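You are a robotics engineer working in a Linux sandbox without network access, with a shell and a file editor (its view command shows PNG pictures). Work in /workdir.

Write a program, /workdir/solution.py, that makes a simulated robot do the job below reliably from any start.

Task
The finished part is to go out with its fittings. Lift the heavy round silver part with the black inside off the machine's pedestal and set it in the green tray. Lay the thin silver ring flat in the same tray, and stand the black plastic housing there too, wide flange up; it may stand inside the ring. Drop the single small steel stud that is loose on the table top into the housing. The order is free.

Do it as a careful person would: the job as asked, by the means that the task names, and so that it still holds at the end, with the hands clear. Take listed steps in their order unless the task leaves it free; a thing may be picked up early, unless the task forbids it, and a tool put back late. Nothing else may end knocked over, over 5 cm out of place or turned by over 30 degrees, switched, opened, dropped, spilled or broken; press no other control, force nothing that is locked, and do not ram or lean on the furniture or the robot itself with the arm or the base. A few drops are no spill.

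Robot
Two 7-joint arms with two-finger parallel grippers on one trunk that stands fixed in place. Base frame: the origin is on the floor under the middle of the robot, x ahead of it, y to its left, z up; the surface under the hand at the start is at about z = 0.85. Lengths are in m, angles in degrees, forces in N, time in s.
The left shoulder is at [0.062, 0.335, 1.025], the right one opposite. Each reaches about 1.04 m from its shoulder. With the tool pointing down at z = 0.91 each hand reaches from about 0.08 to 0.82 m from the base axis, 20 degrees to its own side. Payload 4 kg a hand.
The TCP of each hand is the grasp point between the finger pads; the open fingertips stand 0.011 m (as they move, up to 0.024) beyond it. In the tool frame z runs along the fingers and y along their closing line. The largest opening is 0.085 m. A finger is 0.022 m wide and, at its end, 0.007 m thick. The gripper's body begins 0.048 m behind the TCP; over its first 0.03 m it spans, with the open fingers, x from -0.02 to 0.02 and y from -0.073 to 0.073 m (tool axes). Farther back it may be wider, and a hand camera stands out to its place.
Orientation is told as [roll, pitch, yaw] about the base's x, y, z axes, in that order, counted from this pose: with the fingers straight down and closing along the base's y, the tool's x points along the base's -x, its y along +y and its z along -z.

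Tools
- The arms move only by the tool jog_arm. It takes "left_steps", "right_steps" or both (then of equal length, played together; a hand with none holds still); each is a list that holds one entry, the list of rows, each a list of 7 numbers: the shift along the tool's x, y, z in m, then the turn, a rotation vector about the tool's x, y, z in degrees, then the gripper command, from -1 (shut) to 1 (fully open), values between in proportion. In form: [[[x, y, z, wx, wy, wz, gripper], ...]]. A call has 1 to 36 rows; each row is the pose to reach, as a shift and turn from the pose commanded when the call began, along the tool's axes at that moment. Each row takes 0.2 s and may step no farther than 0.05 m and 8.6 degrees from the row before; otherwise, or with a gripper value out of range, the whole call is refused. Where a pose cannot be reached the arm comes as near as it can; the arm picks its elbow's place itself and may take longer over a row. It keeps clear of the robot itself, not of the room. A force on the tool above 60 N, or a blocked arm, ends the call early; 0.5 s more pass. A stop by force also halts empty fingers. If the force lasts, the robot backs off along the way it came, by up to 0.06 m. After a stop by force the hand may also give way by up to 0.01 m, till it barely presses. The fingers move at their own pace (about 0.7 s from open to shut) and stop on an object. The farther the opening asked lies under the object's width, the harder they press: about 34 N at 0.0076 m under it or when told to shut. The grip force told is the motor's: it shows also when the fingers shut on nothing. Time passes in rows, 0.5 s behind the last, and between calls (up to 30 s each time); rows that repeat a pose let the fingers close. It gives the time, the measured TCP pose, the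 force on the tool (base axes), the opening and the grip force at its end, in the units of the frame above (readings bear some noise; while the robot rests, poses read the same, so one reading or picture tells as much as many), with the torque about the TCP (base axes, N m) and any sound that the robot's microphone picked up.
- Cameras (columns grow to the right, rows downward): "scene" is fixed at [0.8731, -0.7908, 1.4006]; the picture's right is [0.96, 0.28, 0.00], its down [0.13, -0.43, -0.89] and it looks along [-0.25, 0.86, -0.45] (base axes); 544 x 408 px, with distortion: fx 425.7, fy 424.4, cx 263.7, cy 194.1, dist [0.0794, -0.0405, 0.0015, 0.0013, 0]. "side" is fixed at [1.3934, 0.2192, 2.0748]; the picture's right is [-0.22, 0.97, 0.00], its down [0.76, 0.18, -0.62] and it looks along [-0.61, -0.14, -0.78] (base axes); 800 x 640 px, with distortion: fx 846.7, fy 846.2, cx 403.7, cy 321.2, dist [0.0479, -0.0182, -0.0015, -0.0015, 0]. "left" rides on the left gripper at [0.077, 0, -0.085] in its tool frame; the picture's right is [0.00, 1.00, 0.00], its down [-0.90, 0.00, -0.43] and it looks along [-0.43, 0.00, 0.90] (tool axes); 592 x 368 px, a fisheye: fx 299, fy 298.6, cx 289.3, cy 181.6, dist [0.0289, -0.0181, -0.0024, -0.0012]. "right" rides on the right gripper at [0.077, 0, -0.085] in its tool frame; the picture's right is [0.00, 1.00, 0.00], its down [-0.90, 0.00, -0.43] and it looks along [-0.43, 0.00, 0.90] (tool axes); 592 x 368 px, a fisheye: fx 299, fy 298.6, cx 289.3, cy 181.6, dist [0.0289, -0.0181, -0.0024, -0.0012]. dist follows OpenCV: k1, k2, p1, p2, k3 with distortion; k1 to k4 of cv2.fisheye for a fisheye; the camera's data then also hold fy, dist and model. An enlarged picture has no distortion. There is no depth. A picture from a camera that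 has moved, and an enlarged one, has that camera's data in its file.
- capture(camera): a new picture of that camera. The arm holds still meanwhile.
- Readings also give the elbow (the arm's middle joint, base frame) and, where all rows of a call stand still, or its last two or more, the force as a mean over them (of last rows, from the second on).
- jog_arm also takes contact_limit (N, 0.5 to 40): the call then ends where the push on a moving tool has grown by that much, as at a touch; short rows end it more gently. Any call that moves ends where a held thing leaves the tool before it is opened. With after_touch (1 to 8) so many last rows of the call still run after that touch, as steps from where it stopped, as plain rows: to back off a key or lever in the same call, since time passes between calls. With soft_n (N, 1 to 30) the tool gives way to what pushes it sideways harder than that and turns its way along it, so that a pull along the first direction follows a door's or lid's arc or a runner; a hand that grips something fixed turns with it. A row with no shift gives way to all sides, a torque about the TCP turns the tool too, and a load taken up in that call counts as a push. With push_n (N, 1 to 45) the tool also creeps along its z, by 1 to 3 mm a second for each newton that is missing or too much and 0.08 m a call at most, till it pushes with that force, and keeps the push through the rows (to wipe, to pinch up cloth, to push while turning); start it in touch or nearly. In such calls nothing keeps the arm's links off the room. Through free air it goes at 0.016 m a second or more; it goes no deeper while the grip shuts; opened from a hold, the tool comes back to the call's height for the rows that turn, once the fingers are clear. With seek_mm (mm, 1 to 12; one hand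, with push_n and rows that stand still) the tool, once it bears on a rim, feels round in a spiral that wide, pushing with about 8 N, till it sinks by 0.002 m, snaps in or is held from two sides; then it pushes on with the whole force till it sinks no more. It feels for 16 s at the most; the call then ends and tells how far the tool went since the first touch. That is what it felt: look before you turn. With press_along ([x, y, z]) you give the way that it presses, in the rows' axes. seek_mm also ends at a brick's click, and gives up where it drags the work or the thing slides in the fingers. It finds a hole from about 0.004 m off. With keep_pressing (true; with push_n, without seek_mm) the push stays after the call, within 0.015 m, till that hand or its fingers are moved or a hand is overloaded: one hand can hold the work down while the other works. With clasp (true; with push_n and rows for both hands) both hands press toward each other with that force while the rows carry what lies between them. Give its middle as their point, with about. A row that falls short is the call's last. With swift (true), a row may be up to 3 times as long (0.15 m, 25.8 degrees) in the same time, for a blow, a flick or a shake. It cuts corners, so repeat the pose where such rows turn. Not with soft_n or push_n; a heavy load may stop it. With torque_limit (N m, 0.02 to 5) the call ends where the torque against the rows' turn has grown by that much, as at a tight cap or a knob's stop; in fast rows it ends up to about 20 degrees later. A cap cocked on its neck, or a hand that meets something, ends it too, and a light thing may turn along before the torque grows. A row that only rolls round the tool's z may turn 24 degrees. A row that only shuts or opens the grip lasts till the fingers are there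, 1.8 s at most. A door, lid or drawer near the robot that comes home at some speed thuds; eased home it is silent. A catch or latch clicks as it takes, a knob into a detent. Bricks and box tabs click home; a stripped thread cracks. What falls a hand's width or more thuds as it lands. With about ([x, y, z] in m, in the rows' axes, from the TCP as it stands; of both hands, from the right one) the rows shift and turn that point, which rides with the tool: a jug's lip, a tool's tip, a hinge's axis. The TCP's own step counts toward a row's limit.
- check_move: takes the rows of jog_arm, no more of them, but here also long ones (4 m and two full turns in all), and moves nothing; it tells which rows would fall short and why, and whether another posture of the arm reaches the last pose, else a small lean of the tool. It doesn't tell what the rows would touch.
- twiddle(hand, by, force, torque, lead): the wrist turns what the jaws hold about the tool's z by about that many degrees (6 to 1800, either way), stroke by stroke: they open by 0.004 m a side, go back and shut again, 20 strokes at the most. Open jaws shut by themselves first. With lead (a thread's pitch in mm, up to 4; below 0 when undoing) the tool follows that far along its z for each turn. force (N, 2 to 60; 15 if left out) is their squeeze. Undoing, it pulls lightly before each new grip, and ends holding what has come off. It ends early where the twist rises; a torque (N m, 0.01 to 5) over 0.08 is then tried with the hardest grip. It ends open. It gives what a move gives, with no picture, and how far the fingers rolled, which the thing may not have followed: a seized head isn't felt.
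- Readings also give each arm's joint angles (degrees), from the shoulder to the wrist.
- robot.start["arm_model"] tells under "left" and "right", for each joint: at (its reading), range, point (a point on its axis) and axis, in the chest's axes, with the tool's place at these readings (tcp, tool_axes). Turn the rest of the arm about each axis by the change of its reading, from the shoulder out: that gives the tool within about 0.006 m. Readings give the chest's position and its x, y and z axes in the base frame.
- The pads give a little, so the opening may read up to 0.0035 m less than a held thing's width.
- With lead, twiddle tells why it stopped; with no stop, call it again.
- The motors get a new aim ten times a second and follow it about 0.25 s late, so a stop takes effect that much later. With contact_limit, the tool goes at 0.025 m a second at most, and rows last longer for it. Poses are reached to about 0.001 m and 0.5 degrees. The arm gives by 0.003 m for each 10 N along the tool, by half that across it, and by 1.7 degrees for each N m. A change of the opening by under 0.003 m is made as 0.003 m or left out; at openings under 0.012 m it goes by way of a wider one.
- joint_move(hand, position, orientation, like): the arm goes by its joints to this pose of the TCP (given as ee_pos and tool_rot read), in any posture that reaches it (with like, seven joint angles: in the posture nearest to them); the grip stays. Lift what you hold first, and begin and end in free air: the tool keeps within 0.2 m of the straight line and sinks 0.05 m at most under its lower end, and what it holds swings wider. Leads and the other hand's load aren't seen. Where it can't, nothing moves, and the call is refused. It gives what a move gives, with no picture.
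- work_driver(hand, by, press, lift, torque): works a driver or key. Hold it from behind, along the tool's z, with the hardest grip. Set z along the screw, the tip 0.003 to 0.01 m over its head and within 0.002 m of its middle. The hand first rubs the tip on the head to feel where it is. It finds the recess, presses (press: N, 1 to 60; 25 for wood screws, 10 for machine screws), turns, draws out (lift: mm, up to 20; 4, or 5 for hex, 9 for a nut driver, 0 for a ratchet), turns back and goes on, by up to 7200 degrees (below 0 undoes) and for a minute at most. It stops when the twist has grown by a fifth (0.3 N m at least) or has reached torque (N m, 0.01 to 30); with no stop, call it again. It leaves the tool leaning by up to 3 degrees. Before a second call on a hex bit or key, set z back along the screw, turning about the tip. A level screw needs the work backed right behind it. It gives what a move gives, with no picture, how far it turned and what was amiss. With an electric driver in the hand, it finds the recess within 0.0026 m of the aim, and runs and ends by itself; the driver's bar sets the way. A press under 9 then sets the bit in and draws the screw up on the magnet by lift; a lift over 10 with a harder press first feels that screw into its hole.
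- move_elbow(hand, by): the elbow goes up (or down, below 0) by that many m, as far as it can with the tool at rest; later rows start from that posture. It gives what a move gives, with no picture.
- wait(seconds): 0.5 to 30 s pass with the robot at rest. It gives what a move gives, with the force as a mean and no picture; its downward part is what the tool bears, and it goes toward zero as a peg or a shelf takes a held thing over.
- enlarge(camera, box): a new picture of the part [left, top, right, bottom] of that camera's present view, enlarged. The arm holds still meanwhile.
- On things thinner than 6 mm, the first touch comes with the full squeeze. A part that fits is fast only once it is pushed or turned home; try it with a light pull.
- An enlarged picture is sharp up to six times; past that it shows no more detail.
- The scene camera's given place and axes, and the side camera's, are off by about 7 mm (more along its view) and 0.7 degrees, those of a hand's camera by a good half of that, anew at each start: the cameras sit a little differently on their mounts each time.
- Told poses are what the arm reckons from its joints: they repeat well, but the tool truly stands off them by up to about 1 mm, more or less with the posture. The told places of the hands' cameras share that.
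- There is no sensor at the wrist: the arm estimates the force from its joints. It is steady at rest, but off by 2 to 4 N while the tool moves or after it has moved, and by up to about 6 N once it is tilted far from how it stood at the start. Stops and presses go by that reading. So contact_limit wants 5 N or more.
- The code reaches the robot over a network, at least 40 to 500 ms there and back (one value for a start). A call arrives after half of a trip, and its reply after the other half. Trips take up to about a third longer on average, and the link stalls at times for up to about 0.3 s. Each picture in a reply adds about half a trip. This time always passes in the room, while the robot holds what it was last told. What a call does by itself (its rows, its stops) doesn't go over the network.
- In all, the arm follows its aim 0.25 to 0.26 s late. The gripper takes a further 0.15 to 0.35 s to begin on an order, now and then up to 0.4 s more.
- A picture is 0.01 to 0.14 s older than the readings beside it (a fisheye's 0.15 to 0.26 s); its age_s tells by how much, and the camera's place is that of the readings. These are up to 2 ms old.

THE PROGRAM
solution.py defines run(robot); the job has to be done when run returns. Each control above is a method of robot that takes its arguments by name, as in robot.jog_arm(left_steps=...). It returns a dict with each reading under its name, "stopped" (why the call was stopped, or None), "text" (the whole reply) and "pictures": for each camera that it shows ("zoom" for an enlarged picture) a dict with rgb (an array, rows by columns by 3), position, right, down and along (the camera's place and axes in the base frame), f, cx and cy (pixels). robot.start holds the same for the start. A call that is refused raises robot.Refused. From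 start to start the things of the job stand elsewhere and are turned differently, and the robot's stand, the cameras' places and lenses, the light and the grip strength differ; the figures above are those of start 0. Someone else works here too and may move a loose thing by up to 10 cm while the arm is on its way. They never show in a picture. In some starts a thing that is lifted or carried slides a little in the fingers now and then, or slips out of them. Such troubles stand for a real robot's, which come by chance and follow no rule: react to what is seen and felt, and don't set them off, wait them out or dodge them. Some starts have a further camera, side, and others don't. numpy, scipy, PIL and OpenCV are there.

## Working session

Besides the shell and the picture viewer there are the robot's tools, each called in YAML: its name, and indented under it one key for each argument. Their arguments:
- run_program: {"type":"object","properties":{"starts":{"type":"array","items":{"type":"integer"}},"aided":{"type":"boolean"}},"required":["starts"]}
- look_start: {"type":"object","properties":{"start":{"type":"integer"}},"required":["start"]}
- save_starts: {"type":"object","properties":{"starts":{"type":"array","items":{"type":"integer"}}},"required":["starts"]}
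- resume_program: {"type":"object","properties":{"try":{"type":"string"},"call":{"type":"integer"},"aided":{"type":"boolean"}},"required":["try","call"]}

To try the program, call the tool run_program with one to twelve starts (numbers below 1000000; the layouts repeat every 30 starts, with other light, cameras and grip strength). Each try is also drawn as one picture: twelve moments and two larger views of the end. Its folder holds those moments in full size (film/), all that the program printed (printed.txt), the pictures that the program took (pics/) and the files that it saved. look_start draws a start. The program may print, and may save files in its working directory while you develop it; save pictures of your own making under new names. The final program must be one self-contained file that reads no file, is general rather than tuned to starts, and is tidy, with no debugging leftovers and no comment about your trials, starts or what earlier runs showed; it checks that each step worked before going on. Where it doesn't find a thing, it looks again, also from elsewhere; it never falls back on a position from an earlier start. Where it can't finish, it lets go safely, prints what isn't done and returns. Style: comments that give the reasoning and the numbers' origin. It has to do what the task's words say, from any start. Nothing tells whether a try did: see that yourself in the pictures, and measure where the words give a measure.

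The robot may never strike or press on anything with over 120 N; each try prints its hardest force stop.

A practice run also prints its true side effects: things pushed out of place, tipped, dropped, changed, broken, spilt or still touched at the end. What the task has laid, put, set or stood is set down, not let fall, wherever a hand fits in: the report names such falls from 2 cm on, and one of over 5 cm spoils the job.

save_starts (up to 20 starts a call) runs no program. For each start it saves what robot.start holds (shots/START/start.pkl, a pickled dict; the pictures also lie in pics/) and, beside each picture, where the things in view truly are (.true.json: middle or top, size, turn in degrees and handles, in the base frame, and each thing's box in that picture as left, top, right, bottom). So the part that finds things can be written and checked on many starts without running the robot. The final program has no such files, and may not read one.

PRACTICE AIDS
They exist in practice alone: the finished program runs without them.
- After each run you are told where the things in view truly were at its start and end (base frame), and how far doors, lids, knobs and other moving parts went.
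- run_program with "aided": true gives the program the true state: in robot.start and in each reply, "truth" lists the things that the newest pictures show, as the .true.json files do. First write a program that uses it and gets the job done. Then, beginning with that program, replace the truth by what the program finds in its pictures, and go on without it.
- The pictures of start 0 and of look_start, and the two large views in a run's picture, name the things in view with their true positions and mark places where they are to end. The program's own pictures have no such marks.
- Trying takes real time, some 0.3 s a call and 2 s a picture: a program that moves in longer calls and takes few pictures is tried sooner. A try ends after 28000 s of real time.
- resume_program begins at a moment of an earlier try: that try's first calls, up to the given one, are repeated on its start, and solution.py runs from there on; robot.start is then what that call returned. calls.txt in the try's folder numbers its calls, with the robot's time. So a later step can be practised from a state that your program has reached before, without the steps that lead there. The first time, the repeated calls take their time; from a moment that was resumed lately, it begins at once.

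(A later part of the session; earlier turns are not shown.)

```bash
cd /workdir && sed -n 1,270p src/job.py
```

```text
# ---------------------------------------------------------------------------------------------------- the job

ATTEMPTS = 5
FAR, NEAR = 0.27, 0.16  # from the TCP to what is looked at
# The tray is 0.344 long inside. The ring (0.168 across) with the housing in it takes one half, the part (0.15) the other.
RING_RADIUS, PART_RADIUS = 0.084, 0.075
RING_PLACE, HOUSING_PLACE, PART_PLACE = (np.array([along, 0, TRAY_FLOOR]) for along in (0.082, 0.087, -0.089))
BESIDE = np.array([0.29, 0, 0])  # room on the table beyond each end of the tray
CARRY = 0.046            # a thing's foot is carried this far over the table: 22 mm over the tray's rim, and no long fall
MACHINE = 0.73           # the x at which the machine begins, with its cable chain
CHAIN_TOP, PEDESTAL = 0.944, 0.962
HUB, HUB_WIDTH = 0.04 * UP, 0.062
HUB_WIDTHS = 0.059, 0.066         # less, and the fingers have only the hub's rounded edge
REACH = 0.726            # from the shoulder to the wrist, with the elbow still bent by 18 degrees
HOMEWARD = 203           # the azimuth from the pedestal along which the load on the right shoulder falls fastest


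def on_machine(point):
    return point[0] > MACHINE and point[2] > CHAIN_TOP - 0.02


def on_table(*spots):
    return [upright(at(spot, TABLE)) for spot in spots]


def best_sighting(view, shape, surface, radius):
    """The thing's pose in one picture, or None."""
    pose, share = best_fit([view], shape, search(view, shape, surface, radius, 3), TILTED)
    note("sighting", shape.name, pose, share)
    return pose if share > 0.5 else None


def tray_in(view, middle):
    """The tray's pose in one picture, with its x toward the robot's left, or None."""
    tray = fit([view], TRAY, TRAY.whole, search(view, TRAY, *on_table(middle), 0.22, 1)[0], TURNED, (0.012, 0.006, 0.003))
    return upright(tray.origin, tray.yaw % 180) if support([view], TRAY, tray) > 0.3 else None


def unmoved(view, shape, pose):
    seen = fit([view], shape, shape.whole, pose, SHIFTED)
    note("unmoved", shape.name, seen, round(support([view], shape, seen), 2), round(apart(seen.origin, pose.origin), 4))
    return apart(seen.origin, pose.origin) < 0.005 and support([view], shape, seen) > 0.4


def hoses_inside(views, ring):
    """Whether both views show yellow hose within the ring."""
    inside = plan_grid(ring(RING.middle), 0.068, 0.001)
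    yellow = np.min([view.sample("yellow", inside) for view in views], 0) > 0.25
    return np.any(yellow & (np.linalg.norm(inside - ring(RING.middle), axis=-1) < 0.068))


def lifted(pose):
    return upright(at(pose.origin, TABLE + CARRY), pose.yaw)


class Job:
    def __init__(self, robot):
        self.right, self.left = Arm(robot, "right"), Arm(robot, "left")
        self.tray = None
        self.poses = {}       # where each thing was last
        self.pedestal = None

    def other(self, arm):
        return self.left if arm is self.right else self.right

    # ------------------------------------------------------------------------------------------------ the tray

    def calibrate(self, arm):
        """Find the tray and how the hand's camera sits, from four views at different turns and heights."""
        self.other(arm).stand_by()
        for spot in ([0.36, 0], [0.36, 0.12 * arm.outward], [0.44, -0.08 * arm.outward]):
            views = [arm.look_at(at(spot, TABLE + TRAY_RIM), 180, FAR)]
            tray = tray_in(views[0], spot)
            if tray is None:
                continue
            views.append(arm.look_at(tray([-0.11 * arm.outward, -0.04, TRAY_RIM]), 180, 0.13))
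            views.append(arm.look_at(tray([0.13 * arm.outward, 0, TRAY_RIM]), arm.rolls[0], 0.09))
            views.append(arm.look_at(tray([0, 0.03, TRAY_RIM]), arm.rolls[1], FAR))
            tray = fit(views, TRAY, TRAY.whole, tray, TURNED, (0.016, 0.008, 0.004, 0.002, 0.002), calibrate=True)
            note("calibrated", TRAY.name, tray, views[0].mount, support(views, TRAY, tray))
            if support(views, TRAY, tray) > 0.75:
                arm.mount, self.tray = views[0].mount, tray
                return
        raise Trouble("the green tray was not found")

    def watch_tray(self, arm):
        """Follow the tray if green shows well outside it. The view is from afar, so small differences are left alone."""
        view = arm.look()
        grid = plan_grid(self.tray(TRAY.middle), 0.3, 0.002)
        stray = np.sum((view.sample("green", grid) > 0.25) & (self.wall_distance(grid) > 0.03))
        if stray > 100:
            self.tray = tray_in(view, self.tray.origin) or self.tray
            note("watch", TRAY.name, self.tray, stray)

    def wall_distance(self, points):
        """Level distance from the middle of the tray's 8 mm wall; below zero inside."""
        beyond = np.abs(self.tray.local(points)[..., :2]) - (TRAY_ROOM + 0.004)
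        return np.linalg.norm(np.maximum(beyond, 0), axis=-1) + np.minimum(beyond.max(-1), 0)

    def floor_under(self, point):
        return PEDESTAL if on_machine(point) else TABLE + TRAY_FLOOR * (self.wall_distance(point) < 0)

    def squeeze(self, hand, opening):
        """By how much the fingertips come nearer than 4 mm to the tray's wall."""
        corners = [[x, side * (opening / 2 + y), fingertip(opening)] for x in (-0.011, 0.011) for y in (0, 0.008) for side in (-1, 1)]
        return max(0.008 - np.abs(self.wall_distance(hand(corners))).min(), 0)

    def in_tray(self, pose, radius):
        """Whether a round thing rests level on the tray's floor."""
        return pose.tilt < 0.1 and self.wall_distance(pose.origin) < -radius

    def in_own_half(self, pose, radius):
        """The same for the ring or the housing, which also have to leave the part 3 mm of room."""
        return self.in_tray(pose, radius - 0.002) and self.tray.local(pose.origin)[0] > 0.0725

    # ------------------------------------------------------------------------------------------------ finding

    def measure(self, views, shape, guess):
        """A thing's pose from enlarged views, or None. It may lie on something, as on the tray's rim. What is level
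        within the fit's scatter counts as level."""
        middle = guess(shape.middle)
        foot = at(middle, self.floor_under(guess.origin))
        starts = [guess] + [search(views[0], shape, upright(foot + height * UP), 0.03, 1)[0] for height in (0, TRAY_RIM / 2, TRAY_RIM)]
        pose, share = best_fit(views, shape, [best_fit(views, shape, starts, TILTED)[0]], TILTED)
        note("measured", shape.name, pose, share)
        if share < 0.55:
            return None
        floor = self.floor_under(pose.origin)
        if pose.tilt < 4.5 and abs(pose.origin[2] - floor) < 0.007:
            pose = fit(views, shape, shape.whole, upright(at(pose(shape.middle), floor), pose.yaw), SHIFTED)
        self.poses[shape] = pose
        if shape is RING and hoses_inside(views, pose):
            raise Trouble("the ring lies round hoses that go into the table, and cannot be taken without undoing them")
        return pose

    def find(self, arm, shape, surfaces):
        """Look where the thing was last, then on the other surfaces, each from two sides; measure it from close by."""
        last = on_table(np.minimum(self.poses[shape].origin, [0.66, 1, 1])) if shape in self.poses else []
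        for surface in last + surfaces:
            for roll in arm.rolls[::-1]:
                guess = best_sighting(arm.look_at(surface(shape.middle), roll, FAR), shape, surface, 0.22)
                if guess:
                    middle = guess(shape.middle)
                    pose = self.measure([arm.zoom(arm.look_at(middle, r, NEAR), middle, 0.11) for r in arm.rolls], shape, guess)
                    if pose:
                        return pose
        raise Trouble(f"the {shape.name} was not found")

    # ------------------------------------------------------------------------------------------------ handling

    def grasp(self, arm, hand, widths, short=0.005):
        """Feel the way to the pose `hand`, or to a touch at most `short` before it, and shut. False, with the fingers
        open and back where they were, if they do not stop at a width within `widths`."""
        start, opening = arm.aim, arm.opening
        if arm.feel(hand, touch=7) < short:
            arm.jaws(0)
            if widths[0] < arm.width < widths[1]:
                return True
            arm.jaws(opening)
        arm.move(start, step=0.01)
        return False

    def pick(self, arm, thing, grip, opening, hover, widths, still_there, short=0.005):
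        """Go to `hover` over a thing, see that nobody has moved it meanwhile, and grasp it."""
        arm.opening = opening
        return arm.travel(thing @ grip.raised(hover)) and still_there(arm.look()) and self.grasp(arm, thing @ grip, widths, short)

    def carry(self, arm, *hands):
        """Move gently with a thing in the fingers. False if it is gone or the hand was stopped."""
        held = arm.width
        return arm.move(*hands, step=0.015, turn=4) and arm.width > held / 2

    def in_hand(self, arm, shape, grip):
        """The grip as it is now. Things slide in the fingers, mostly by swinging down about them."""
        expected = arm.hand @ grip.inverse()
        views = [arm.zoom(arm.look(), expected(shape.middle), 0.1)]
        pivot = unit(azimuth_of(expected.origin - arm.hand.origin) + 90)
        swung = [Pose(arm.hand.origin, spin(angle * pivot) @ arm.hand.axes) @ grip.inverse() for angle in range(0, 40, 5)]
        pose = max((fit(views, shape, shape.whole, start, FREE) for start in swung), key=lambda p: support(views, shape, p))
        note("in hand", shape.name, pose, support(views, shape, pose), pose(shape.middle) - expected(shape.middle))
        return pose.inverse() @ arm.hand if support(views, shape, pose) > 0.65 else grip

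    def bring(self, arm, shape, grip, path, place, yaw):
        """Carry a thing through the poses `path` to over `place` (tray axes), and there aim it anew; where the way
        ends early, just level it. Gives the grip. The ring's bead shines too unevenly to be measured from so near."""

        def over_place():
            return upright(at(self.tray(place), TABLE + CARRY), yaw)

        arrived = all(self.carry(arm, pose @ grip) for pose in [*path, over_place()])
        if arm.holds():
            self.watch_tray(self.other(arm))
            grip = grip if shape is RING else self.in_hand(arm, shape, grip)
            self.carry(arm, (over_place() if arrived else lifted(arm.aim @ grip.inverse())) @ grip)
        return grip

    def set_down(self, arm, shape, grip, opening, rise, touch=8):
        """Set down what is still held, straight below the hand, and take the fingers up and away."""
        if arm.holds():
            foot = (arm.aim @ grip.inverse()).origin
            arm.feel(arm.aim.raised(self.floor_under(foot) - foot[2]), touch)
            arm.jaws(opening)
        self.poses[shape] = arm.hand @ grip.inverse()
        arm.move(arm.aim.raised(rise), step=0.01)

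    # ------------------------------------------------------------------------------------------------ ring

    def ring_grip(self, side):
        """Across the wall, right down to its foot and leaning out like the domed wall: so the ring hangs level."""
        axes = tool(side - 90, 11, toward=side)
        return Pose(0.079 * unit(side) + 0.003 * UP - fingertip(0.025) * axes[:, 2], axes)

    def lay_ring(self):
        arm = self.right
        self.left.stand_by()
        for _ in range(ATTEMPTS):
            ring = self.find(arm, RING, on_table([0.58, -0.18], [0.42, -0.33], self.tray.origin))
            self.watch_tray(self.left)
            if self.in_own_half(ring, RING_RADIUS):
                return

            # The side toward the robot keeps the hand off the machine; tabs and the tray's wall are in the way.
            def cost(way):
                on_tab = np.abs(wrap(way - ring.yaw - RING_TABS)).min() < 20
                return abs(way - 195) + 1000 * on_tab + 2e4 * self.squeeze(ring @ self.ring_grip(way - ring.yaw), 0.025)

            side = min(range(100, 276, 3), key=cost) - ring.yaw
            grip = self.ring_grip(side)
            if self.pick(arm, ring, grip, 0.025, 0.036, (0.004, 0.013), lambda view: unmoved(view, RING, ring)):
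                # It comes in along the tray, clear of the hoses. There the outer finger has room only toward the middle.
                place, yaw = self.tray(RING_PLACE), min(self.tray.yaw + 160, 270) - side
                path = [lifted(ring), upright([place[0], min(ring.origin[1], place[1]), TABLE + CARRY], (ring.yaw + yaw) / 2)]
                grip = self.bring(arm, RING, grip, path, RING_PLACE, yaw)
                self.set_down(arm, RING, grip, 0.025, 0.036)
        raise Trouble("the ring does not lie in the tray")

    def ring_in_place(self):
        """Check the ring by the arc that shows beside the housing, seen from the part's half of the tray."""
        arm, laid = self.right, upright(self.poses[RING].origin, self.tray.yaw)
        views = [arm.zoom(arm.look_at(self.tray(PART_PLACE), 0, NEAR), laid([-0.05, 0, 0.016]), 0.09)]
        ring = fit(views, RING_ARC, RING_ARC.whole, search(views[0], RING_ARC, laid, 0.012, 1)[0], SHIFTED)
        note("arc", RING.name, ring, support(views, RING_ARC, ring))
        return support(views, RING_ARC, ring) > 0.5 and self.in_own_half(ring, RING_RADIUS - 0.003)

    # ------------------------------------------------------------------------------------------------ housing

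    def find_housing(self):
        self.right.stand_by()
        housing = self.find(self.left, HOUSING, on_table([0.40, 0.32], self.tray.origin, [0.35, 0.48]))
        self.watch_tray(self.right)
        return housing

    def move_housing(self, housing, place):
        """One finger goes in the bore and one outside the rim, where the flange runs level across them and the tube
        is hidden under it: so the bore's edge is pressed midway against the rim's wall, and the housing hangs level."""
        arm, roll = self.left, 180 + housing.yaw % 180
        grip = Pose([0, 0.056, 0.081], tool(roll - housing.yaw))
        if self.pick(arm, housing, grip, 0.06, 0.058, (0.027, 0.036), lambda view: unmoved(view, HOUSING, housing)):
            # Its lug would stand in the part's way, so it is turned off the tray's middle.
            turns = np.arange(180, 360, 5) - roll
            turn = min(turns[np.abs(wrap(housing.yaw + turns + LUG_SIDE - self.tray.yaw)) < 115], key=abs)
            grip = self.bring(arm, HOUSING, grip, [lifted(housing)], place, housing.yaw + turn)
            self.set_down(arm, HOUSING, grip, 0.06, 0.058)

    def stand_housing(self):
        for _ in range(ATTEMPTS):
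            housing = self.find_housing()
            if self.in_own_half(housing, 0.05):
                return
            self.move_housing(housing, HOUSING_PLACE)
```

```bash
cd /workdir && sed -n 270,520p src/job.py
```

```text
            self.move_housing(housing, HOUSING_PLACE)
        raise Trouble("the housing does not stand in the tray")

    # ------------------------------------------------------------------------------------------------ stud

    def open_table(self, points):
        """Where a loose stud can be: not on the machine, its hoses and sensors, the tray's rim, or the other things."""
        x, y = points[..., 0], points[..., 1]
        free = (x < MACHINE) & ((x < 0.56) | (y < -0.09)) & (np.abs(self.wall_distance(points)) > 0.008)
        for shape, pose in self.poses.items():
            free &= np.linalg.norm((points - pose.origin)[..., :2], axis=-1) > shape.radius + 0.02
        return free

    def find_stud(self, places):
        """The stud's head: a light spot that two close views agree on, and that stands off the surface."""
        arm = self.right
        for spot in places:
            for roll in arm.rolls:
                grid = plan_grid(at(spot, TABLE + 0.012), 0.25, 0.001)
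                score = stud_spots(arm.look_at(at(spot, TABLE), roll, FAR), grid) * self.open_table(grid)
                for peak in peaks(score, 2):
                    note("spot", STUD_NAME, upright(grid[peak]), score[peak])
                    head = self.measure_stud(grid[peak]) if score[peak] > 0.15 else None
                    if head is not None:
                        return head
        raise Trouble("the stud was not found")

    def measure_stud(self, guess):
        arm, floor = self.right, self.floor_under(guess)
        views = [arm.zoom(arm.look_at(guess, roll, 0.13), guess, 0.05) for roll in arm.rolls]
        found = []
        for height in np.arange(-0.004, 0.03, 0.002):
            grid = plan_grid(at(guess, floor + height), 0.04, 0.001)
            score = np.sqrt(np.prod([np.maximum(stud_spots(view, grid), 0) for view in views], 0))
            found += [(score[peak], grid[peak]) for peak in peaks(score, 1)]
        score, head = max(found, key=lambda f: f[0])
        note("stud", STUD_NAME, upright(head), score)
        return head if score > 0.15 and 0.003 < head[2] - floor < 0.025 else None

    def stud_inside(self):
        """Look straight down the housing's tube for something small and light on its floor."""
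        arm, floor = self.right, self.poses[HOUSING](TUBE + 0.012 * UP)
        grid = plan_grid(floor, 0.05, 0.001)
        score = spots(arm.zoom(arm.look_down(floor, 0.25), floor, 0.06), grid, 5)
        score = np.sort(score[np.linalg.norm(grid - floor, axis=-1) < 0.036])[-10]
        note("inside", STUD_NAME, None, score)
        return score > 0.4

    def drop_stud(self):
        arm = self.right
        if HOUSING not in self.poses or self.poses[HOUSING].tilt > 20:
            raise Trouble("the stud has no standing housing to go into")
        self.left.stand_by()
        places = [[0.42, -0.28], [0.42, -0.48], [0.52, -0.12], self.tray(PART_PLACE)]
        for _ in range(ATTEMPTS):
            head = self.find_stud(places)
            hands = [Pose(at(head, self.floor_under(head) + 0.0265), tool(roll)) for roll in (90, 0, 45, 135)]
            hand = min(hands, key=lambda hand: self.squeeze(hand, 0.05))

            def still_there(view):
                return stud_spots(view, plan_grid(head, 0.025, 0.001))[21:30, 21:30].max() > 0.1

            if not self.pick(arm, upright(np.zeros(3)), hand, 0.05, 0.036, (0.004, 0.024), still_there):
                continue
            # It is carried low as far as it can be, so that it would not bounce away if it slipped.
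            housing = self.poses[HOUSING]
            beside, bore = housing.origin - 0.15 * self.tray.axes[:, 0], housing([0, 0, 0.06] + TUBE / 2)
            way = [hand.moved_to(at(point, height)) for point, height in
                   ((head, TABLE + 0.06), (beside, TABLE + 0.06), (beside, CLEAR_HEIGHT), (bore, CLEAR_HEIGHT))]
            if self.carry(arm, *way) and unmoved(arm.look(), HOUSING, housing):
                if arm.feel(hand.moved_to(at(bore, housing.origin[2] + 0.067)), touch=7) < 0.015:
                    arm.jaws(0.028)
                arm.move(way[-1], step=0.01)
            if arm.holds():  # the housing is not where it was: put the stud back and see to the housing first
                self.carry(arm, arm.aim.moved_to(way[2].origin), way[1], way[0])
                self.stand_housing()
                self.left.stand_by()
                continue
            places = [arm.hand.origin] + places
            if self.stud_inside():
                return
        raise Trouble("the stud is not in the housing")

    # ------------------------------------------------------------------------------------------------ part
    # The pedestal stands so far out that only leaning fingers reach it, and the shoulder cannot quite lift the part there.
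    # The shoulder is loaded least with the elbow swung inward, down to 1.18 m.

    def find_on_machine(self):
        """The part's pose on the machine, or None."""
        arm = self.right

        def look(point, back):
            arm.move(Pose(at(point - np.array([back, 0, 0]), 1.09), tool(0, 47)))
            return arm.look()

        arm.opening = FULL_OPENING
        if arm.aim.origin[0] < MACHINE:
            arm.travel(Pose([0.66, -0.11, 1.10], tool(0, 40)))
            arm.straighten(swing=45)
        for spot in np.array([[0.94, -0.11, PEDESTAL], [0.86, -0.12, PEDESTAL], [0.98, -0.15, PEDESTAL]]):
            view = look(spot, 0.14)
            guess = best_sighting(view, PART, upright(spot), 0.14)
            if guess and on_machine(guess.origin):
                middle = guess(PART.middle)
                views = [arm.zoom(view, middle, 0.1)]
                views.append(arm.zoom(look(middle, 0.07), middle, 0.1))
                part = self.measure(views, PART, guess)
                if part and on_machine(part.origin):
                    arm.swing_elbow(1.18)
                    self.pedestal = part.origin if self.pedestal is None else self.pedestal
                    return part
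        self.leave_machine(arm.aim.axes)
        return None

    def leave_machine(self, axes):
        """Straight back over the cable chain, till the hand has the orientation `axes`; then the fingers turn left, so
        that the wrist stays bent as the elbow comes up. False if the part is lost on the way."""
        arm = self.right
        _, y, z = arm.aim.origin
        left = spin((35 - azimuth_of(axes[:, 2])) * UP) @ axes
        held = self.carry(arm, Pose([0.75, y, z], axes), Pose([0.62, y, z], left))
        if held and arm.elbow[2] < 1.35:
            arm.swing_elbow(1.38)
        return held

    def unseat_part(self, part):
        """The part's rim reaches 6 mm down round the pedestal. Its wall gives hold enough to ease it over that edge
        and to the pedestal's front, turned so that the gaps between the spokes suit the fingers."""
        arm = self.right
        hand = part @ turned(-part.yaw) @ Pose(0.0645 * unit(-102) - 0.004 * unit(-12) + 0.038 * UP, tool(-12, 52))
        arm.jaws(0.03)
        arm.move(hand.raised(0.049), step=0.02)
        if self.grasp(arm, hand, (0.012, 0.028), short=0.025):
            goal = Pose(self.pedestal + 0.056 * unit(HOMEWARD) + 0.005 * UP, spin(-wrap(part.yaw + 28, 60) * UP) @ part.axes)
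            arm.move(goal @ part.inverse() @ arm.aim, step=0.003, turn=2)
            arm.jaws(0.03)
            arm.move(arm.aim.raised(0.038), step=0.01)

    def hub_grip(self, part):
        """The steepest grip on the hub that the arm can reach, or None. The fingers go between the spokes till their
        knuckles, 29 mm behind the TCP and 12 mm under it, lie on the rim: each 7 degrees of lean cost 4 mm of hold.
        The pads' lowest corner is set where the hub is widest."""
        for lean in range(32, 47, 2):
            cos, sin, _ = unit(lean)
            tcp = [0.011 * cos - fingertip(HUB_WIDTH) * sin - 0.002, 0, 0.0585 - 0.029 * cos + 0.012 * sin]
            grip = turned(wrap(part.yaw + 30, 60) - part.yaw) @ Pose(tcp, tool(0, lean))
            if np.linalg.norm(wrist_of(part @ grip) - self.right.shoulder) < REACH:
                return grip
        return None

    def lift_off_machine(self):
        """Keep pulling upward. While the hand does not follow, draw it in and lean it further, which brings the wrist
        nearer to the shoulder."""
        arm = self.right
        top, stuck = arm.hand.origin[2] + 0.048, False
        for _ in range(20):
            shifted = at(arm.aim.origin + stuck * 0.005 * unit(HOMEWARD), arm.hand.origin[2] + 0.012)
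            arm.move(Pose(shifted, spin([0, -2.6 * (stuck and arm.aim.tilt > 112), 0]) @ arm.aim.axes), step=0.006)
            stuck = arm.hand.origin[2] < arm.aim.origin[2] - 0.005
            if arm.width < 0.05 or arm.hand.origin[2] > top:
                break
        return arm.width > 0.05 and not stuck

    def take_from_machine(self, part, grip):
        """Take the part by its hub with leaning fingers, and bring it."""
        arm, hand = self.right, part @ grip
        arm.jaws(0.072)
        if arm.move(hand.moved_to(hand([0, 0, -0.06])), step=0.02) and self.grasp(arm, hand, HUB_WIDTHS, short=0.008):
            grip = part.inverse() @ arm.hand
            if self.lift_off_machine() and self.leave_machine((turned(part.yaw) @ grip).axes):
                # In the tray the fingers point so that the wrist, 0.2 m behind them, is 0.42 m ahead with room to bend.
                heading = np.degrees(np.arccos(np.clip((self.tray(PART_PLACE)[0] - 0.42) / 0.2, -0.6, 0.6)))
                low = lifted(arm.aim @ grip.inverse())
                grip = self.bring(arm, PART, grip, [low], PART_PLACE, heading - azimuth_of(grip.axes[:, 2]))
            self.set_down(arm, PART, grip, 0.072, 0.06, touch=22)

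    def take_from_table(self, part, place):
        """Take the part by its hub with the fingers along its axis, each in a gap between two spokes, and bring it."""
        arm = self.right
        roll = min(part.yaw + 90 + np.arange(-300, 300, 60), key=lambda roll: abs(roll - 20))
        grip = Pose(0.033 * UP, tool(roll - part.yaw))
        if self.pick(arm, part, grip, 0.074, 0.05, HUB_WIDTHS, lambda view: unmoved(view, PART, part), short=0.008):
            grip = part.inverse() @ arm.hand
            clear = part @ upright(0.025 * UP)  # if it leans on the chain, it comes away from it before it is levelled
            level = upright(at(clear(HUB) - [0.04 * (part.tilt > 20), 0, 0], max(clear.origin[2], TABLE + CARRY)), part.yaw)
            grip = self.bring(arm, PART, grip, [clear, level, lifted(level)], place, part.yaw)
            self.set_down(arm, PART, grip, 0.074, 0.055, touch=22)

    def make_room(self):
        """If the ring has been pushed into the part's half, lift the housing out and lay both anew."""
        self.left.stand_by()
        if RING in self.poses and self.in_tray(self.poses[RING], 0.05) and not self.ring_in_place():
            self.move_housing(self.find_housing(), BESIDE)
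            self.lay_ring()
            self.stand_housing()
            self.left.stand_by()

    def set_part(self):
        arm = self.right
        self.make_room()
        for _ in range(2 * ATTEMPTS):
            part = None
            if PART not in self.poses or self.poses[PART].origin[0] > MACHINE - 0.02:
                part = self.find_on_machine()
            if part is None:
                surfaces = on_table([0.6, -0.15], self.tray.origin)
                if self.pedestal is not None:  # fallen off the chain, 0.18 m before the pedestal, it leans against it
                    surfaces.insert(0, Pose(at(self.pedestal - [0.215, 0.02, 0], TABLE + 0.053), spin([0, -45, 0])))
                part = self.find(arm, PART, surfaces)
            self.watch_tray(self.left)
            if self.in_tray(part, PART_RADIUS - 0.002):
                return
            if apart(part.origin, self.tray(PART_PLACE)) < 0.02:  # it rests on something in its place
                self.take_from_table(part, -BESIDE)
                self.make_room()
            elif not on_machine(part.origin):
                self.take_from_table(part, PART_PLACE)
            elif apart(part.origin, self.pedestal) < 0.03 or self.hub_grip(part) is None:
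                self.unseat_part(part)
            else:
                self.take_from_machine(part, self.hub_grip(part))
        raise Trouble("the round part is not in the tray")


def run(robot):
    job = Job(robot)

    def attempt(step, *arguments):
        try:
            step(*arguments)
            return True
        except (Trouble, robot.Refused) as trouble:
            print("Not done:", trouble)
            return False

    if attempt(job.calibrate, job.left) and attempt(job.calibrate, job.right):
        for step in (job.lay_ring, job.stand_housing, job.drop_stud, job.set_part):
            attempt(step)
    for arm in (job.right, job.left):
        attempt(arm.stand_by)
```

```bash
cd /workdir && cat mk.sh debug.py pr.sh h4.py g4.py x4.py x5.py x9.py mont.py; ls runs | tail -30
```

```text
#!/bin/bash
cat src/core.py src/vision.py src/arm.py src/job.py "$@" > solution.py; python3 -m py_compile solution.py


# ---- development hooks
STUD_NAME="stud"
def _p(*a):
    with open('log.txt','a') as f: print(*a,file=f)
np.set_printoptions(precision=4,suppress=True,linewidth=220)
TRUTH={}; NOW=[0.0]
NAMES={'green tray':'outfeed tray','ring':'bezel ring','housing':'plastic housing','round part':'round part','stud':'spare stud'}
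def _t(t): return f"[{t['centre'][0]:.3f},{t['centre'][1]:.3f},{t['centre'][2]:.3f}] t{t.get('tilt')} y{t.get('yaw')}"
def note(tag,name,pose,*more):
    t=TRUTH.get(NAMES[name])
    _p(f"{NOW[0]:6.1f} {tag} {name}:",pose and f"{pose.origin} t{pose.tilt:.1f} y{pose.yaw:.1f}",*[np.round(m,4) for m in more],'| true',t and _t(t))
class Spy:
    def __init__(s,robot): s.robot=robot; s.start=robot.start; s.Refused=robot.Refused; s.n=0; s.j={}; s.take(robot.start)
    def take(s,r):
        NOW[0]=r.get('time_s',NOW[0])
        for t in r.get('truth',[]) or []:
            if 'centre' in t and t['name'] in NAMES.values() and 'size' in t: TRUTH[t['name']]=t
    def __getattr__(s,name):
        def call(**kw):
            try: r=getattr(s.robot,name)(**kw)
            except s.robot.Refused as e: _p('REFUSED',name,e); raise
            s.n+=1; s.take(r)
            if name=='joint_move': _p(f"{NOW[0]:6.1f} #{s.n} jm",kw['hand'][0],np.round(kw['position'],2),np.round(s.j.get(kw['hand'],0)),'->',np.round(r[kw['hand']+'_joint angles']),r['stopped'] or '',np.round((np.array(r[kw['hand']+'_ee_pos'])-kw['position'])*1000,1))
            for h in ('left','right'):
                if h+'_joint angles' in r: s.j[h]=r[h+'_joint angles']
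            if name in ('jog_arm','move_elbow'):
                side=kw.get('hand') or ('left' if 'left_steps' in kw else 'right')
                shut=name=='jog_arm' and kw[side+'_steps'][0][0][6]<-0.9
                oor='out of reach' in r['text']
                if shut or r['stopped'] or oor or name=='move_elbow' or 'sound' in r['text'].lower():
                    extra=[l for l in r['text'].split('\n') if 'sound' in l.lower() or 'out of reach' in l]
                    _p(f"{NOW[0]:6.1f}   #{s.n} {side[0]} {np.array(r[side+'_ee_pos'])} {r[side+'_tool_rot']} w{r[side+'_grip_width']} g{r[side+'_grip_force']} F{r[side+'_force']}",(r['stopped'] or '')[:90],[e.replace('hand out of reach, approached as far as the arm can','OOR')[:150] for e in extra] or '', np.round(r[side+'_joint angles']).astype(int).tolist())
            return r
        return call
_run=run
def run(robot): _run(Spy(robot))
#!/bin/bash
# pr.sh NNN_startS
cut -c1-260 runs/$1/log.txt | sed 's/stopped in row/ST/; s/ (\(left\|right\) hand)//; s/the force on the tool changed by as much as was asked[^[]*/touch /; s/; the commanded[^[]*/ /; s/   */ /g' | grep -v " jm "
import sys
for f in ('core','vision','arm','job'): exec(open(f'src/{f}.py').read())
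from ds import *
from multiprocessing import Pool
np.set_printoptions(suppress=True,linewidth=200,precision=4)
def note(*a): LAST[:]=a
LAST=[]
def tp(t):
    p=upright(at(t['centre'],t['centre'][2]-.05),t['yaw']); return p@upright([0.0091,0.0007,0],42.3)@upright([-0.0028,0,0])
class J(Job):
    def __init__(s,z): s.z=z; s.poses={}
    def floor_under(s,p): return s.z
def one(d):
    V=views(d,View); T=tp(d['true']); z=.85 if d['true']['centre'][1]>.21 else .854
    g=None
    if d['kind']=='sighting':
        p=best_sighting(V[0],HOUSING,upright(at(T.origin+[.05,-.04,0],.85)),0.22); raw,share=LAST[2:4]
    elif d['kind']=='measured':
        g=d['sight']; g=best_sighting(views(g,View)[0],HOUSING,upright(at(T.origin+[.05,-.04,0],.85)),0.22)
        if g is None: return f"{d['run']} {d['t']} no sighting"
        p=J(z).measure(V,HOUSING,g); raw,share=LAST[2:4]
    else: return None
    e=(raw(HOUSING.middle)-T(HOUSING.middle))*1000
    return f"{d['run'][-2:]} {d['t']:6.1f} {d['kind']:9} true t{d['true']['tilt']:4.0f} | t{raw.tilt:5.1f} dy{wrap(raw.yaw-T.yaw):7.1f} top {np.round(e,1)} foot z {1000*(raw.origin[2]-z):5.1f} share {share:.2f} | old t{d['got'][1]}"
if __name__=='__main__':
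    D=[d for r in RUNS33 for d in dataset(r) if d['name']=='housing']
    for a,b in zip(D,D[1:]):
        if b['kind']=='measured': b['sight']=a
    for l in Pool(2).map(one,[d for d in D if d['kind'] in sys.argv[1:]]):
        if l: print(l)
from h4 import *
import time
P='runs/036_start23/pics/'
mount=np.array([0.0005,0.0041,-0.0122,0.4437,-0.3321,0.099])
hand=Pose([0.355,0.1094,0.977],Rotation.from_euler('xyz',[0.1,0,65.2],degrees=True).as_matrix()@TOOL_DOWN)
grip=Pose([0,0.056,0.081],tool(180))
for f in ('154_zoom','153_left'):
    views_=[View(loadpic(P+f+'.png'),mount,0.023)]
    expected=hand@grip.inverse(); pivot=unit(azimuth_of(expected.origin-hand.origin)+90)
    for a in range(30,80,5):
        start=Pose(hand.origin,spin(a*pivot)@hand.axes)@grip.inverse()
        p=fit(views_,HOUSING,HOUSING.whole,start,FREE)
        print(f,a,round(p.tilt,1),round(p.yaw,1),p(HOUSING.middle),round(support(views_,HOUSING,p),2),(p.inverse()@hand).origin)

def _run(robot):
    job=Job(robot)
    job.calibrate(job.right)
    try: job.set_part()
    except Trouble as t: print(t)
    job.right.stand_by()

def _run(robot):
    job=Job(robot); arm=job.right
    arm.mount=np.array([-0.0008,-0.0002,0.0013,0.2179,-0.1584,-0.2518]); job.tray=upright([0.4208,0.0008,0.85],90); job.pedestal=np.array([0.9792,-0.1872,0.962])
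    job.poses[PART]=upright([0.735,-0.214,1.01]); arm.opening=0
    try: job.set_part()
    except Trouble as t: print(t)
    job.right.stand_by()

def _run(robot):
    job=Job(robot); arm=job.right
    arm.mount=np.array([0.0018,-0.0036,-0.0019,0.1658,0.041,-0.1859]); job.tray=upright([0.3255,-0.0003,0.85],90)
    arm.move(arm.aim.raised(0.04)); job.leave_machine(); arm.swing_elbow(1.38)
    job.poses[PART]=upright([0.448,-0.3,0.85])
    for group in (((-18,0,0),(12,0,0),(-18,47,-0.0064),(-18,47,-0.011),(-18,47,-0.002),(-18,40,-0.0064),(-18,40,-0.002)),
                  ((-9,47,-0.0064),(-27,47,-0.0064),(0,47,-0.0064),(0,47,-0.003),(0,40,-0.004),(-9,40,-0.004),(-18,54,-0.009),(12,47,-0.0064),(24,47,-0.0064))):
        part=job.find(arm,PART,[])
        base=min(part.yaw-12+np.arange(-300,300,60),key=lambda a:abs(a-60))
        arm.opening=0.071; first=True
        for rel,lean,xo in group:
            hand=upright(part.origin,base+rel)@Pose([xo,0,0.022],tool(0,lean))
            (arm.travel if first else arm.move)(hand.raised(0.07)); first=False
            arm.move(hand.raised(0.036))
            arm.feel(hand,touch=6); z=arm.hand.origin[2]-0.85
            tip=fingertip(0.071); c,s=np.cos(np.radians(lean)),np.sin(np.radians(lean))
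            _p(f'RES rel {rel} lean {lean} xo {xo} touch z {z*1000:.1f} corner x {1000*(xo+tip*s-.011*c):.1f} z {1000*(z-tip*c-.011*s):.1f}')
            arm.move(hand.raised(0.07))
    job.find(arm,PART,[])
import sys
from PIL import Image, ImageDraw
# usage: mont.py out cols cellw files...
out,cols,cw=sys.argv[1],int(sys.argv[2]),int(sys.argv[3]); fs=sys.argv[4:]
ims=[Image.open(f).convert('RGB') for f in fs]
ims=[i.resize((cw,int(i.height*cw/i.width)),Image.LANCZOS) for i in ims]
rows=[ims[k:k+cols] for k in range(0,len(ims),cols)]
H=sum(max(i.height for i in r) for r in rows)
W=Image.new('RGB',(cols*cw,H)); y=0;n=0
for r in rows:
    for k,i in enumerate(r):
        W.paste(i,(k*cw,y)); ImageDraw.Draw(W).text((k*cw+3,y+3),'/'.join(fs[n].split('/')[-3::2]),fill=(255,255,0)); n+=1
    y+=max(i.height for i in r)
W.save(out)
033_start65
033_start66
033_start67
033_start68
033_start69
033_start70
033_start71
033_start73
034_start63
034_start67
035_start17
035_start61
035_start63
036_start14
036_start15
036_start16
036_start18
036_start20
036_start21
036_start22
036_start23
036_start24
036_start26
036_start27
036_start29
037_start16
038_start16
039_start16
040_start18
040_start21
```

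```bash
cd /workdir && cat ds.py | head -60; P=runs/036_start23/pics; python3 mont.py m.png 3 520 $P/153_left.png $P/154_zoom.png $P/163_left.png $P/171_zoom.png $P/175_zoom.png $P/243_zoom.png; ./pr.sh 036_start23 | sed -n 1,200p | grep -n -i "housing\|#1[3-6]" | head -50
```

```text
import re,glob,os
from dev import *
def dataset(run):
    calls=[l.split() for l in open(f'runs/{run}/calls.txt')]
    pics=sorted([f for f in glob.glob(f'runs/{run}/pics/*.png') if not os.path.basename(f).startswith('000_')],key=lambda f:int(os.path.basename(f).split('_')[0]))
    pc=[(float(c[1]),c[3]) for c in calls if len(c)>3 and c[3] in('capture','enlarge')]
    assert len(pc)==len(pics),(len(pc),len(pics))
    out=[];mounts=[];width={'l':.085,'r':.085};hand={}
    for l in open(f'runs/{run}/log.txt'):
        m=re.match(r'\s*([\d.]+)\s+#\d+ ([lr]) \[([^\]]*)\] \[([^\]]*)\] w([\d.]+)',l)
        if m: width[m[2]]=float(m[5]); hand[m[2]]=(np.array(m[3].split(),float),np.array(m[4].split(','),float)); continue
        m=re.match(r'\s*([\d.]+) (calibrated|sighting|measured|unmoved|in hand|inside|spot|stud) ([a-z ]+): (.*)\| true \[([^\]]*)\] t(\S+) y(\S+)',l)
        if not m: continue
        t=float(m[1])
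        if m[2]=='calibrated': mounts.append(np.array(re.findall(r'\[([^\]]*)\]',m[4])[1].split(),float)); continue
        side='left' if m[3]=='housing' else 'right'
        upto=lambda kind:(lambda L:[f for tt,f in L[:1+next((i for i,(tt,f) in enumerate(L) if tt>t-0.15),len(L))]])([(tt,f) for (tt,k),f in zip(pc,pics) if k==kind])
        z,c=upto('enlarge'),upto('capture')
        if m[2] in('sighting','unmoved','spot'): fs=c[-1:]; side='left' if 'left' in fs[0] else 'right'
        elif m[2] in('in hand','inside'): fs=z[-1:]
        else: fs=z[-2:]
        g=re.match(r'\[([^\]]*)\] t(\S+) y(\S+)',m[4])
        out.append(dict(run=run,t=t,kind=m[2],name=m[3],files=fs,mount=mounts[0 if side=='left' else -1],opening=width[side[0]] if m[2]=='in hand' else .085,hand=hand.get(side[0]),
            got=g and (np.array(g[1].split(),float),float(g[2]),float(g[3])),true=dict(centre=np.array(m[5].split(','),float),tilt=float(m[6]),yaw=float(m[7]))))
    return out
def views(d,View): return [View(loadpic(f),d['mount'],d['opening']) for f in d['files']]
RUNS33=[os.path.basename(r) for r in sorted(glob.glob('runs/033_*'))]
18: 175.0 sighting housing: [0.4682 0.3146 0.8535] t2.1 y141.6 0.7986 | true None
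19: 188.1 measured housing: [0.4664 0.3164 0.8513] t0.3 y141.5 0.8615 | true None
20: 200.2 unmoved housing: [0.4661 0.3172 0.85 ] t0.0 y141.5 0.81 0.0004 | true None
25: 216.7 in hand housing: [0.3508 0.1121 0.8813] t33.7 y70.8 0.5016 [-0.0127 0.0087 -0.0285] | true None
28: 230.1 sighting housing: [0.3811 0.0536 0.8709] t25.0 y83.2 0.4085 | true None
29: 237.5 sighting housing: [0.3497 0.106 0.9108] t63.7 y-176.7 0.5164 | true None
30: 248.3 measured housing: [0.3699 0.118 0.8841] t51.5 y67.2 0.5244 | true None
31: 260.3 sighting housing: [0.3614 0.1123 0.8698] t31.0 y83.1 0.3962 | true None
32: 268.2 sighting housing: [0.3008 0.1843 0.9535] t44.0 y-84.6 0.2655 | true None
33: 275.4 sighting housing: [0.3726 0.1166 0.8853] t49.9 y68.2 0.478 | true None
34: 283.1 sighting housing: [0.3949 0.0429 0.8832] t10.8 y125.3 0.4978 | true None
35: 291.4 sighting housing: [0.1288 0.3977 0.8012] t22.3 y27.6 0.2627 | true None
36: 299.1 sighting housing: [0.3158 0.5389 0.9128] t25.3 y-172.2 0.2115 | true None
41: 347.6 unmoved housing: [0.4046 0.0876 0.8952] t0.1 y65.2 0.23 0.002 | true None
46: 389.5 sighting housing: [0.3505 0.0919 0.8756] t45.9 y-102.9 0.5351 | true None
47: 401.2 measured housing: [0.3637 0.1279 0.8918] t68.6 y52.9 0.8976 | true None
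52: 419.3 sighting housing: [0.418 0.1252 0.9065] t38.4 y103.2 0.4209 | true None
53: 425.6 sighting housing: [0.3807 0.1106 0.9016] t29.6 y-8.4 0.3983 | true None
54: 431.9 sighting housing: [0.4238 0.1186 0.859 ] t4.6 y-50.4 0.4231 | true None
55: 438.4 sighting housing: [0.3023 0.1862 0.9502] t42.9 y-87.4 0.2339 | true None
56: 445.4 sighting housing: [0.4239 0.0748 0.8382] t19.7 y101.7 0.5289 | true None
57: 456.8 measured housing: [0.4077 0.0896 0.8529] t14.6 y103.6 0.5366 | true None
58: 468.0 sighting housing: [0.4018 0.0647 0.8753] t6.9 y135.0 0.4604 | true None
59: 478.1 sighting housing: [0.1508 0.3894 0.8327] t29.3 y31.3 0.2314 | true None
60: 487.5 sighting housing: [0.2834 0.5785 0.8627] t37.6 y-154.3 0.2126 | true None
```

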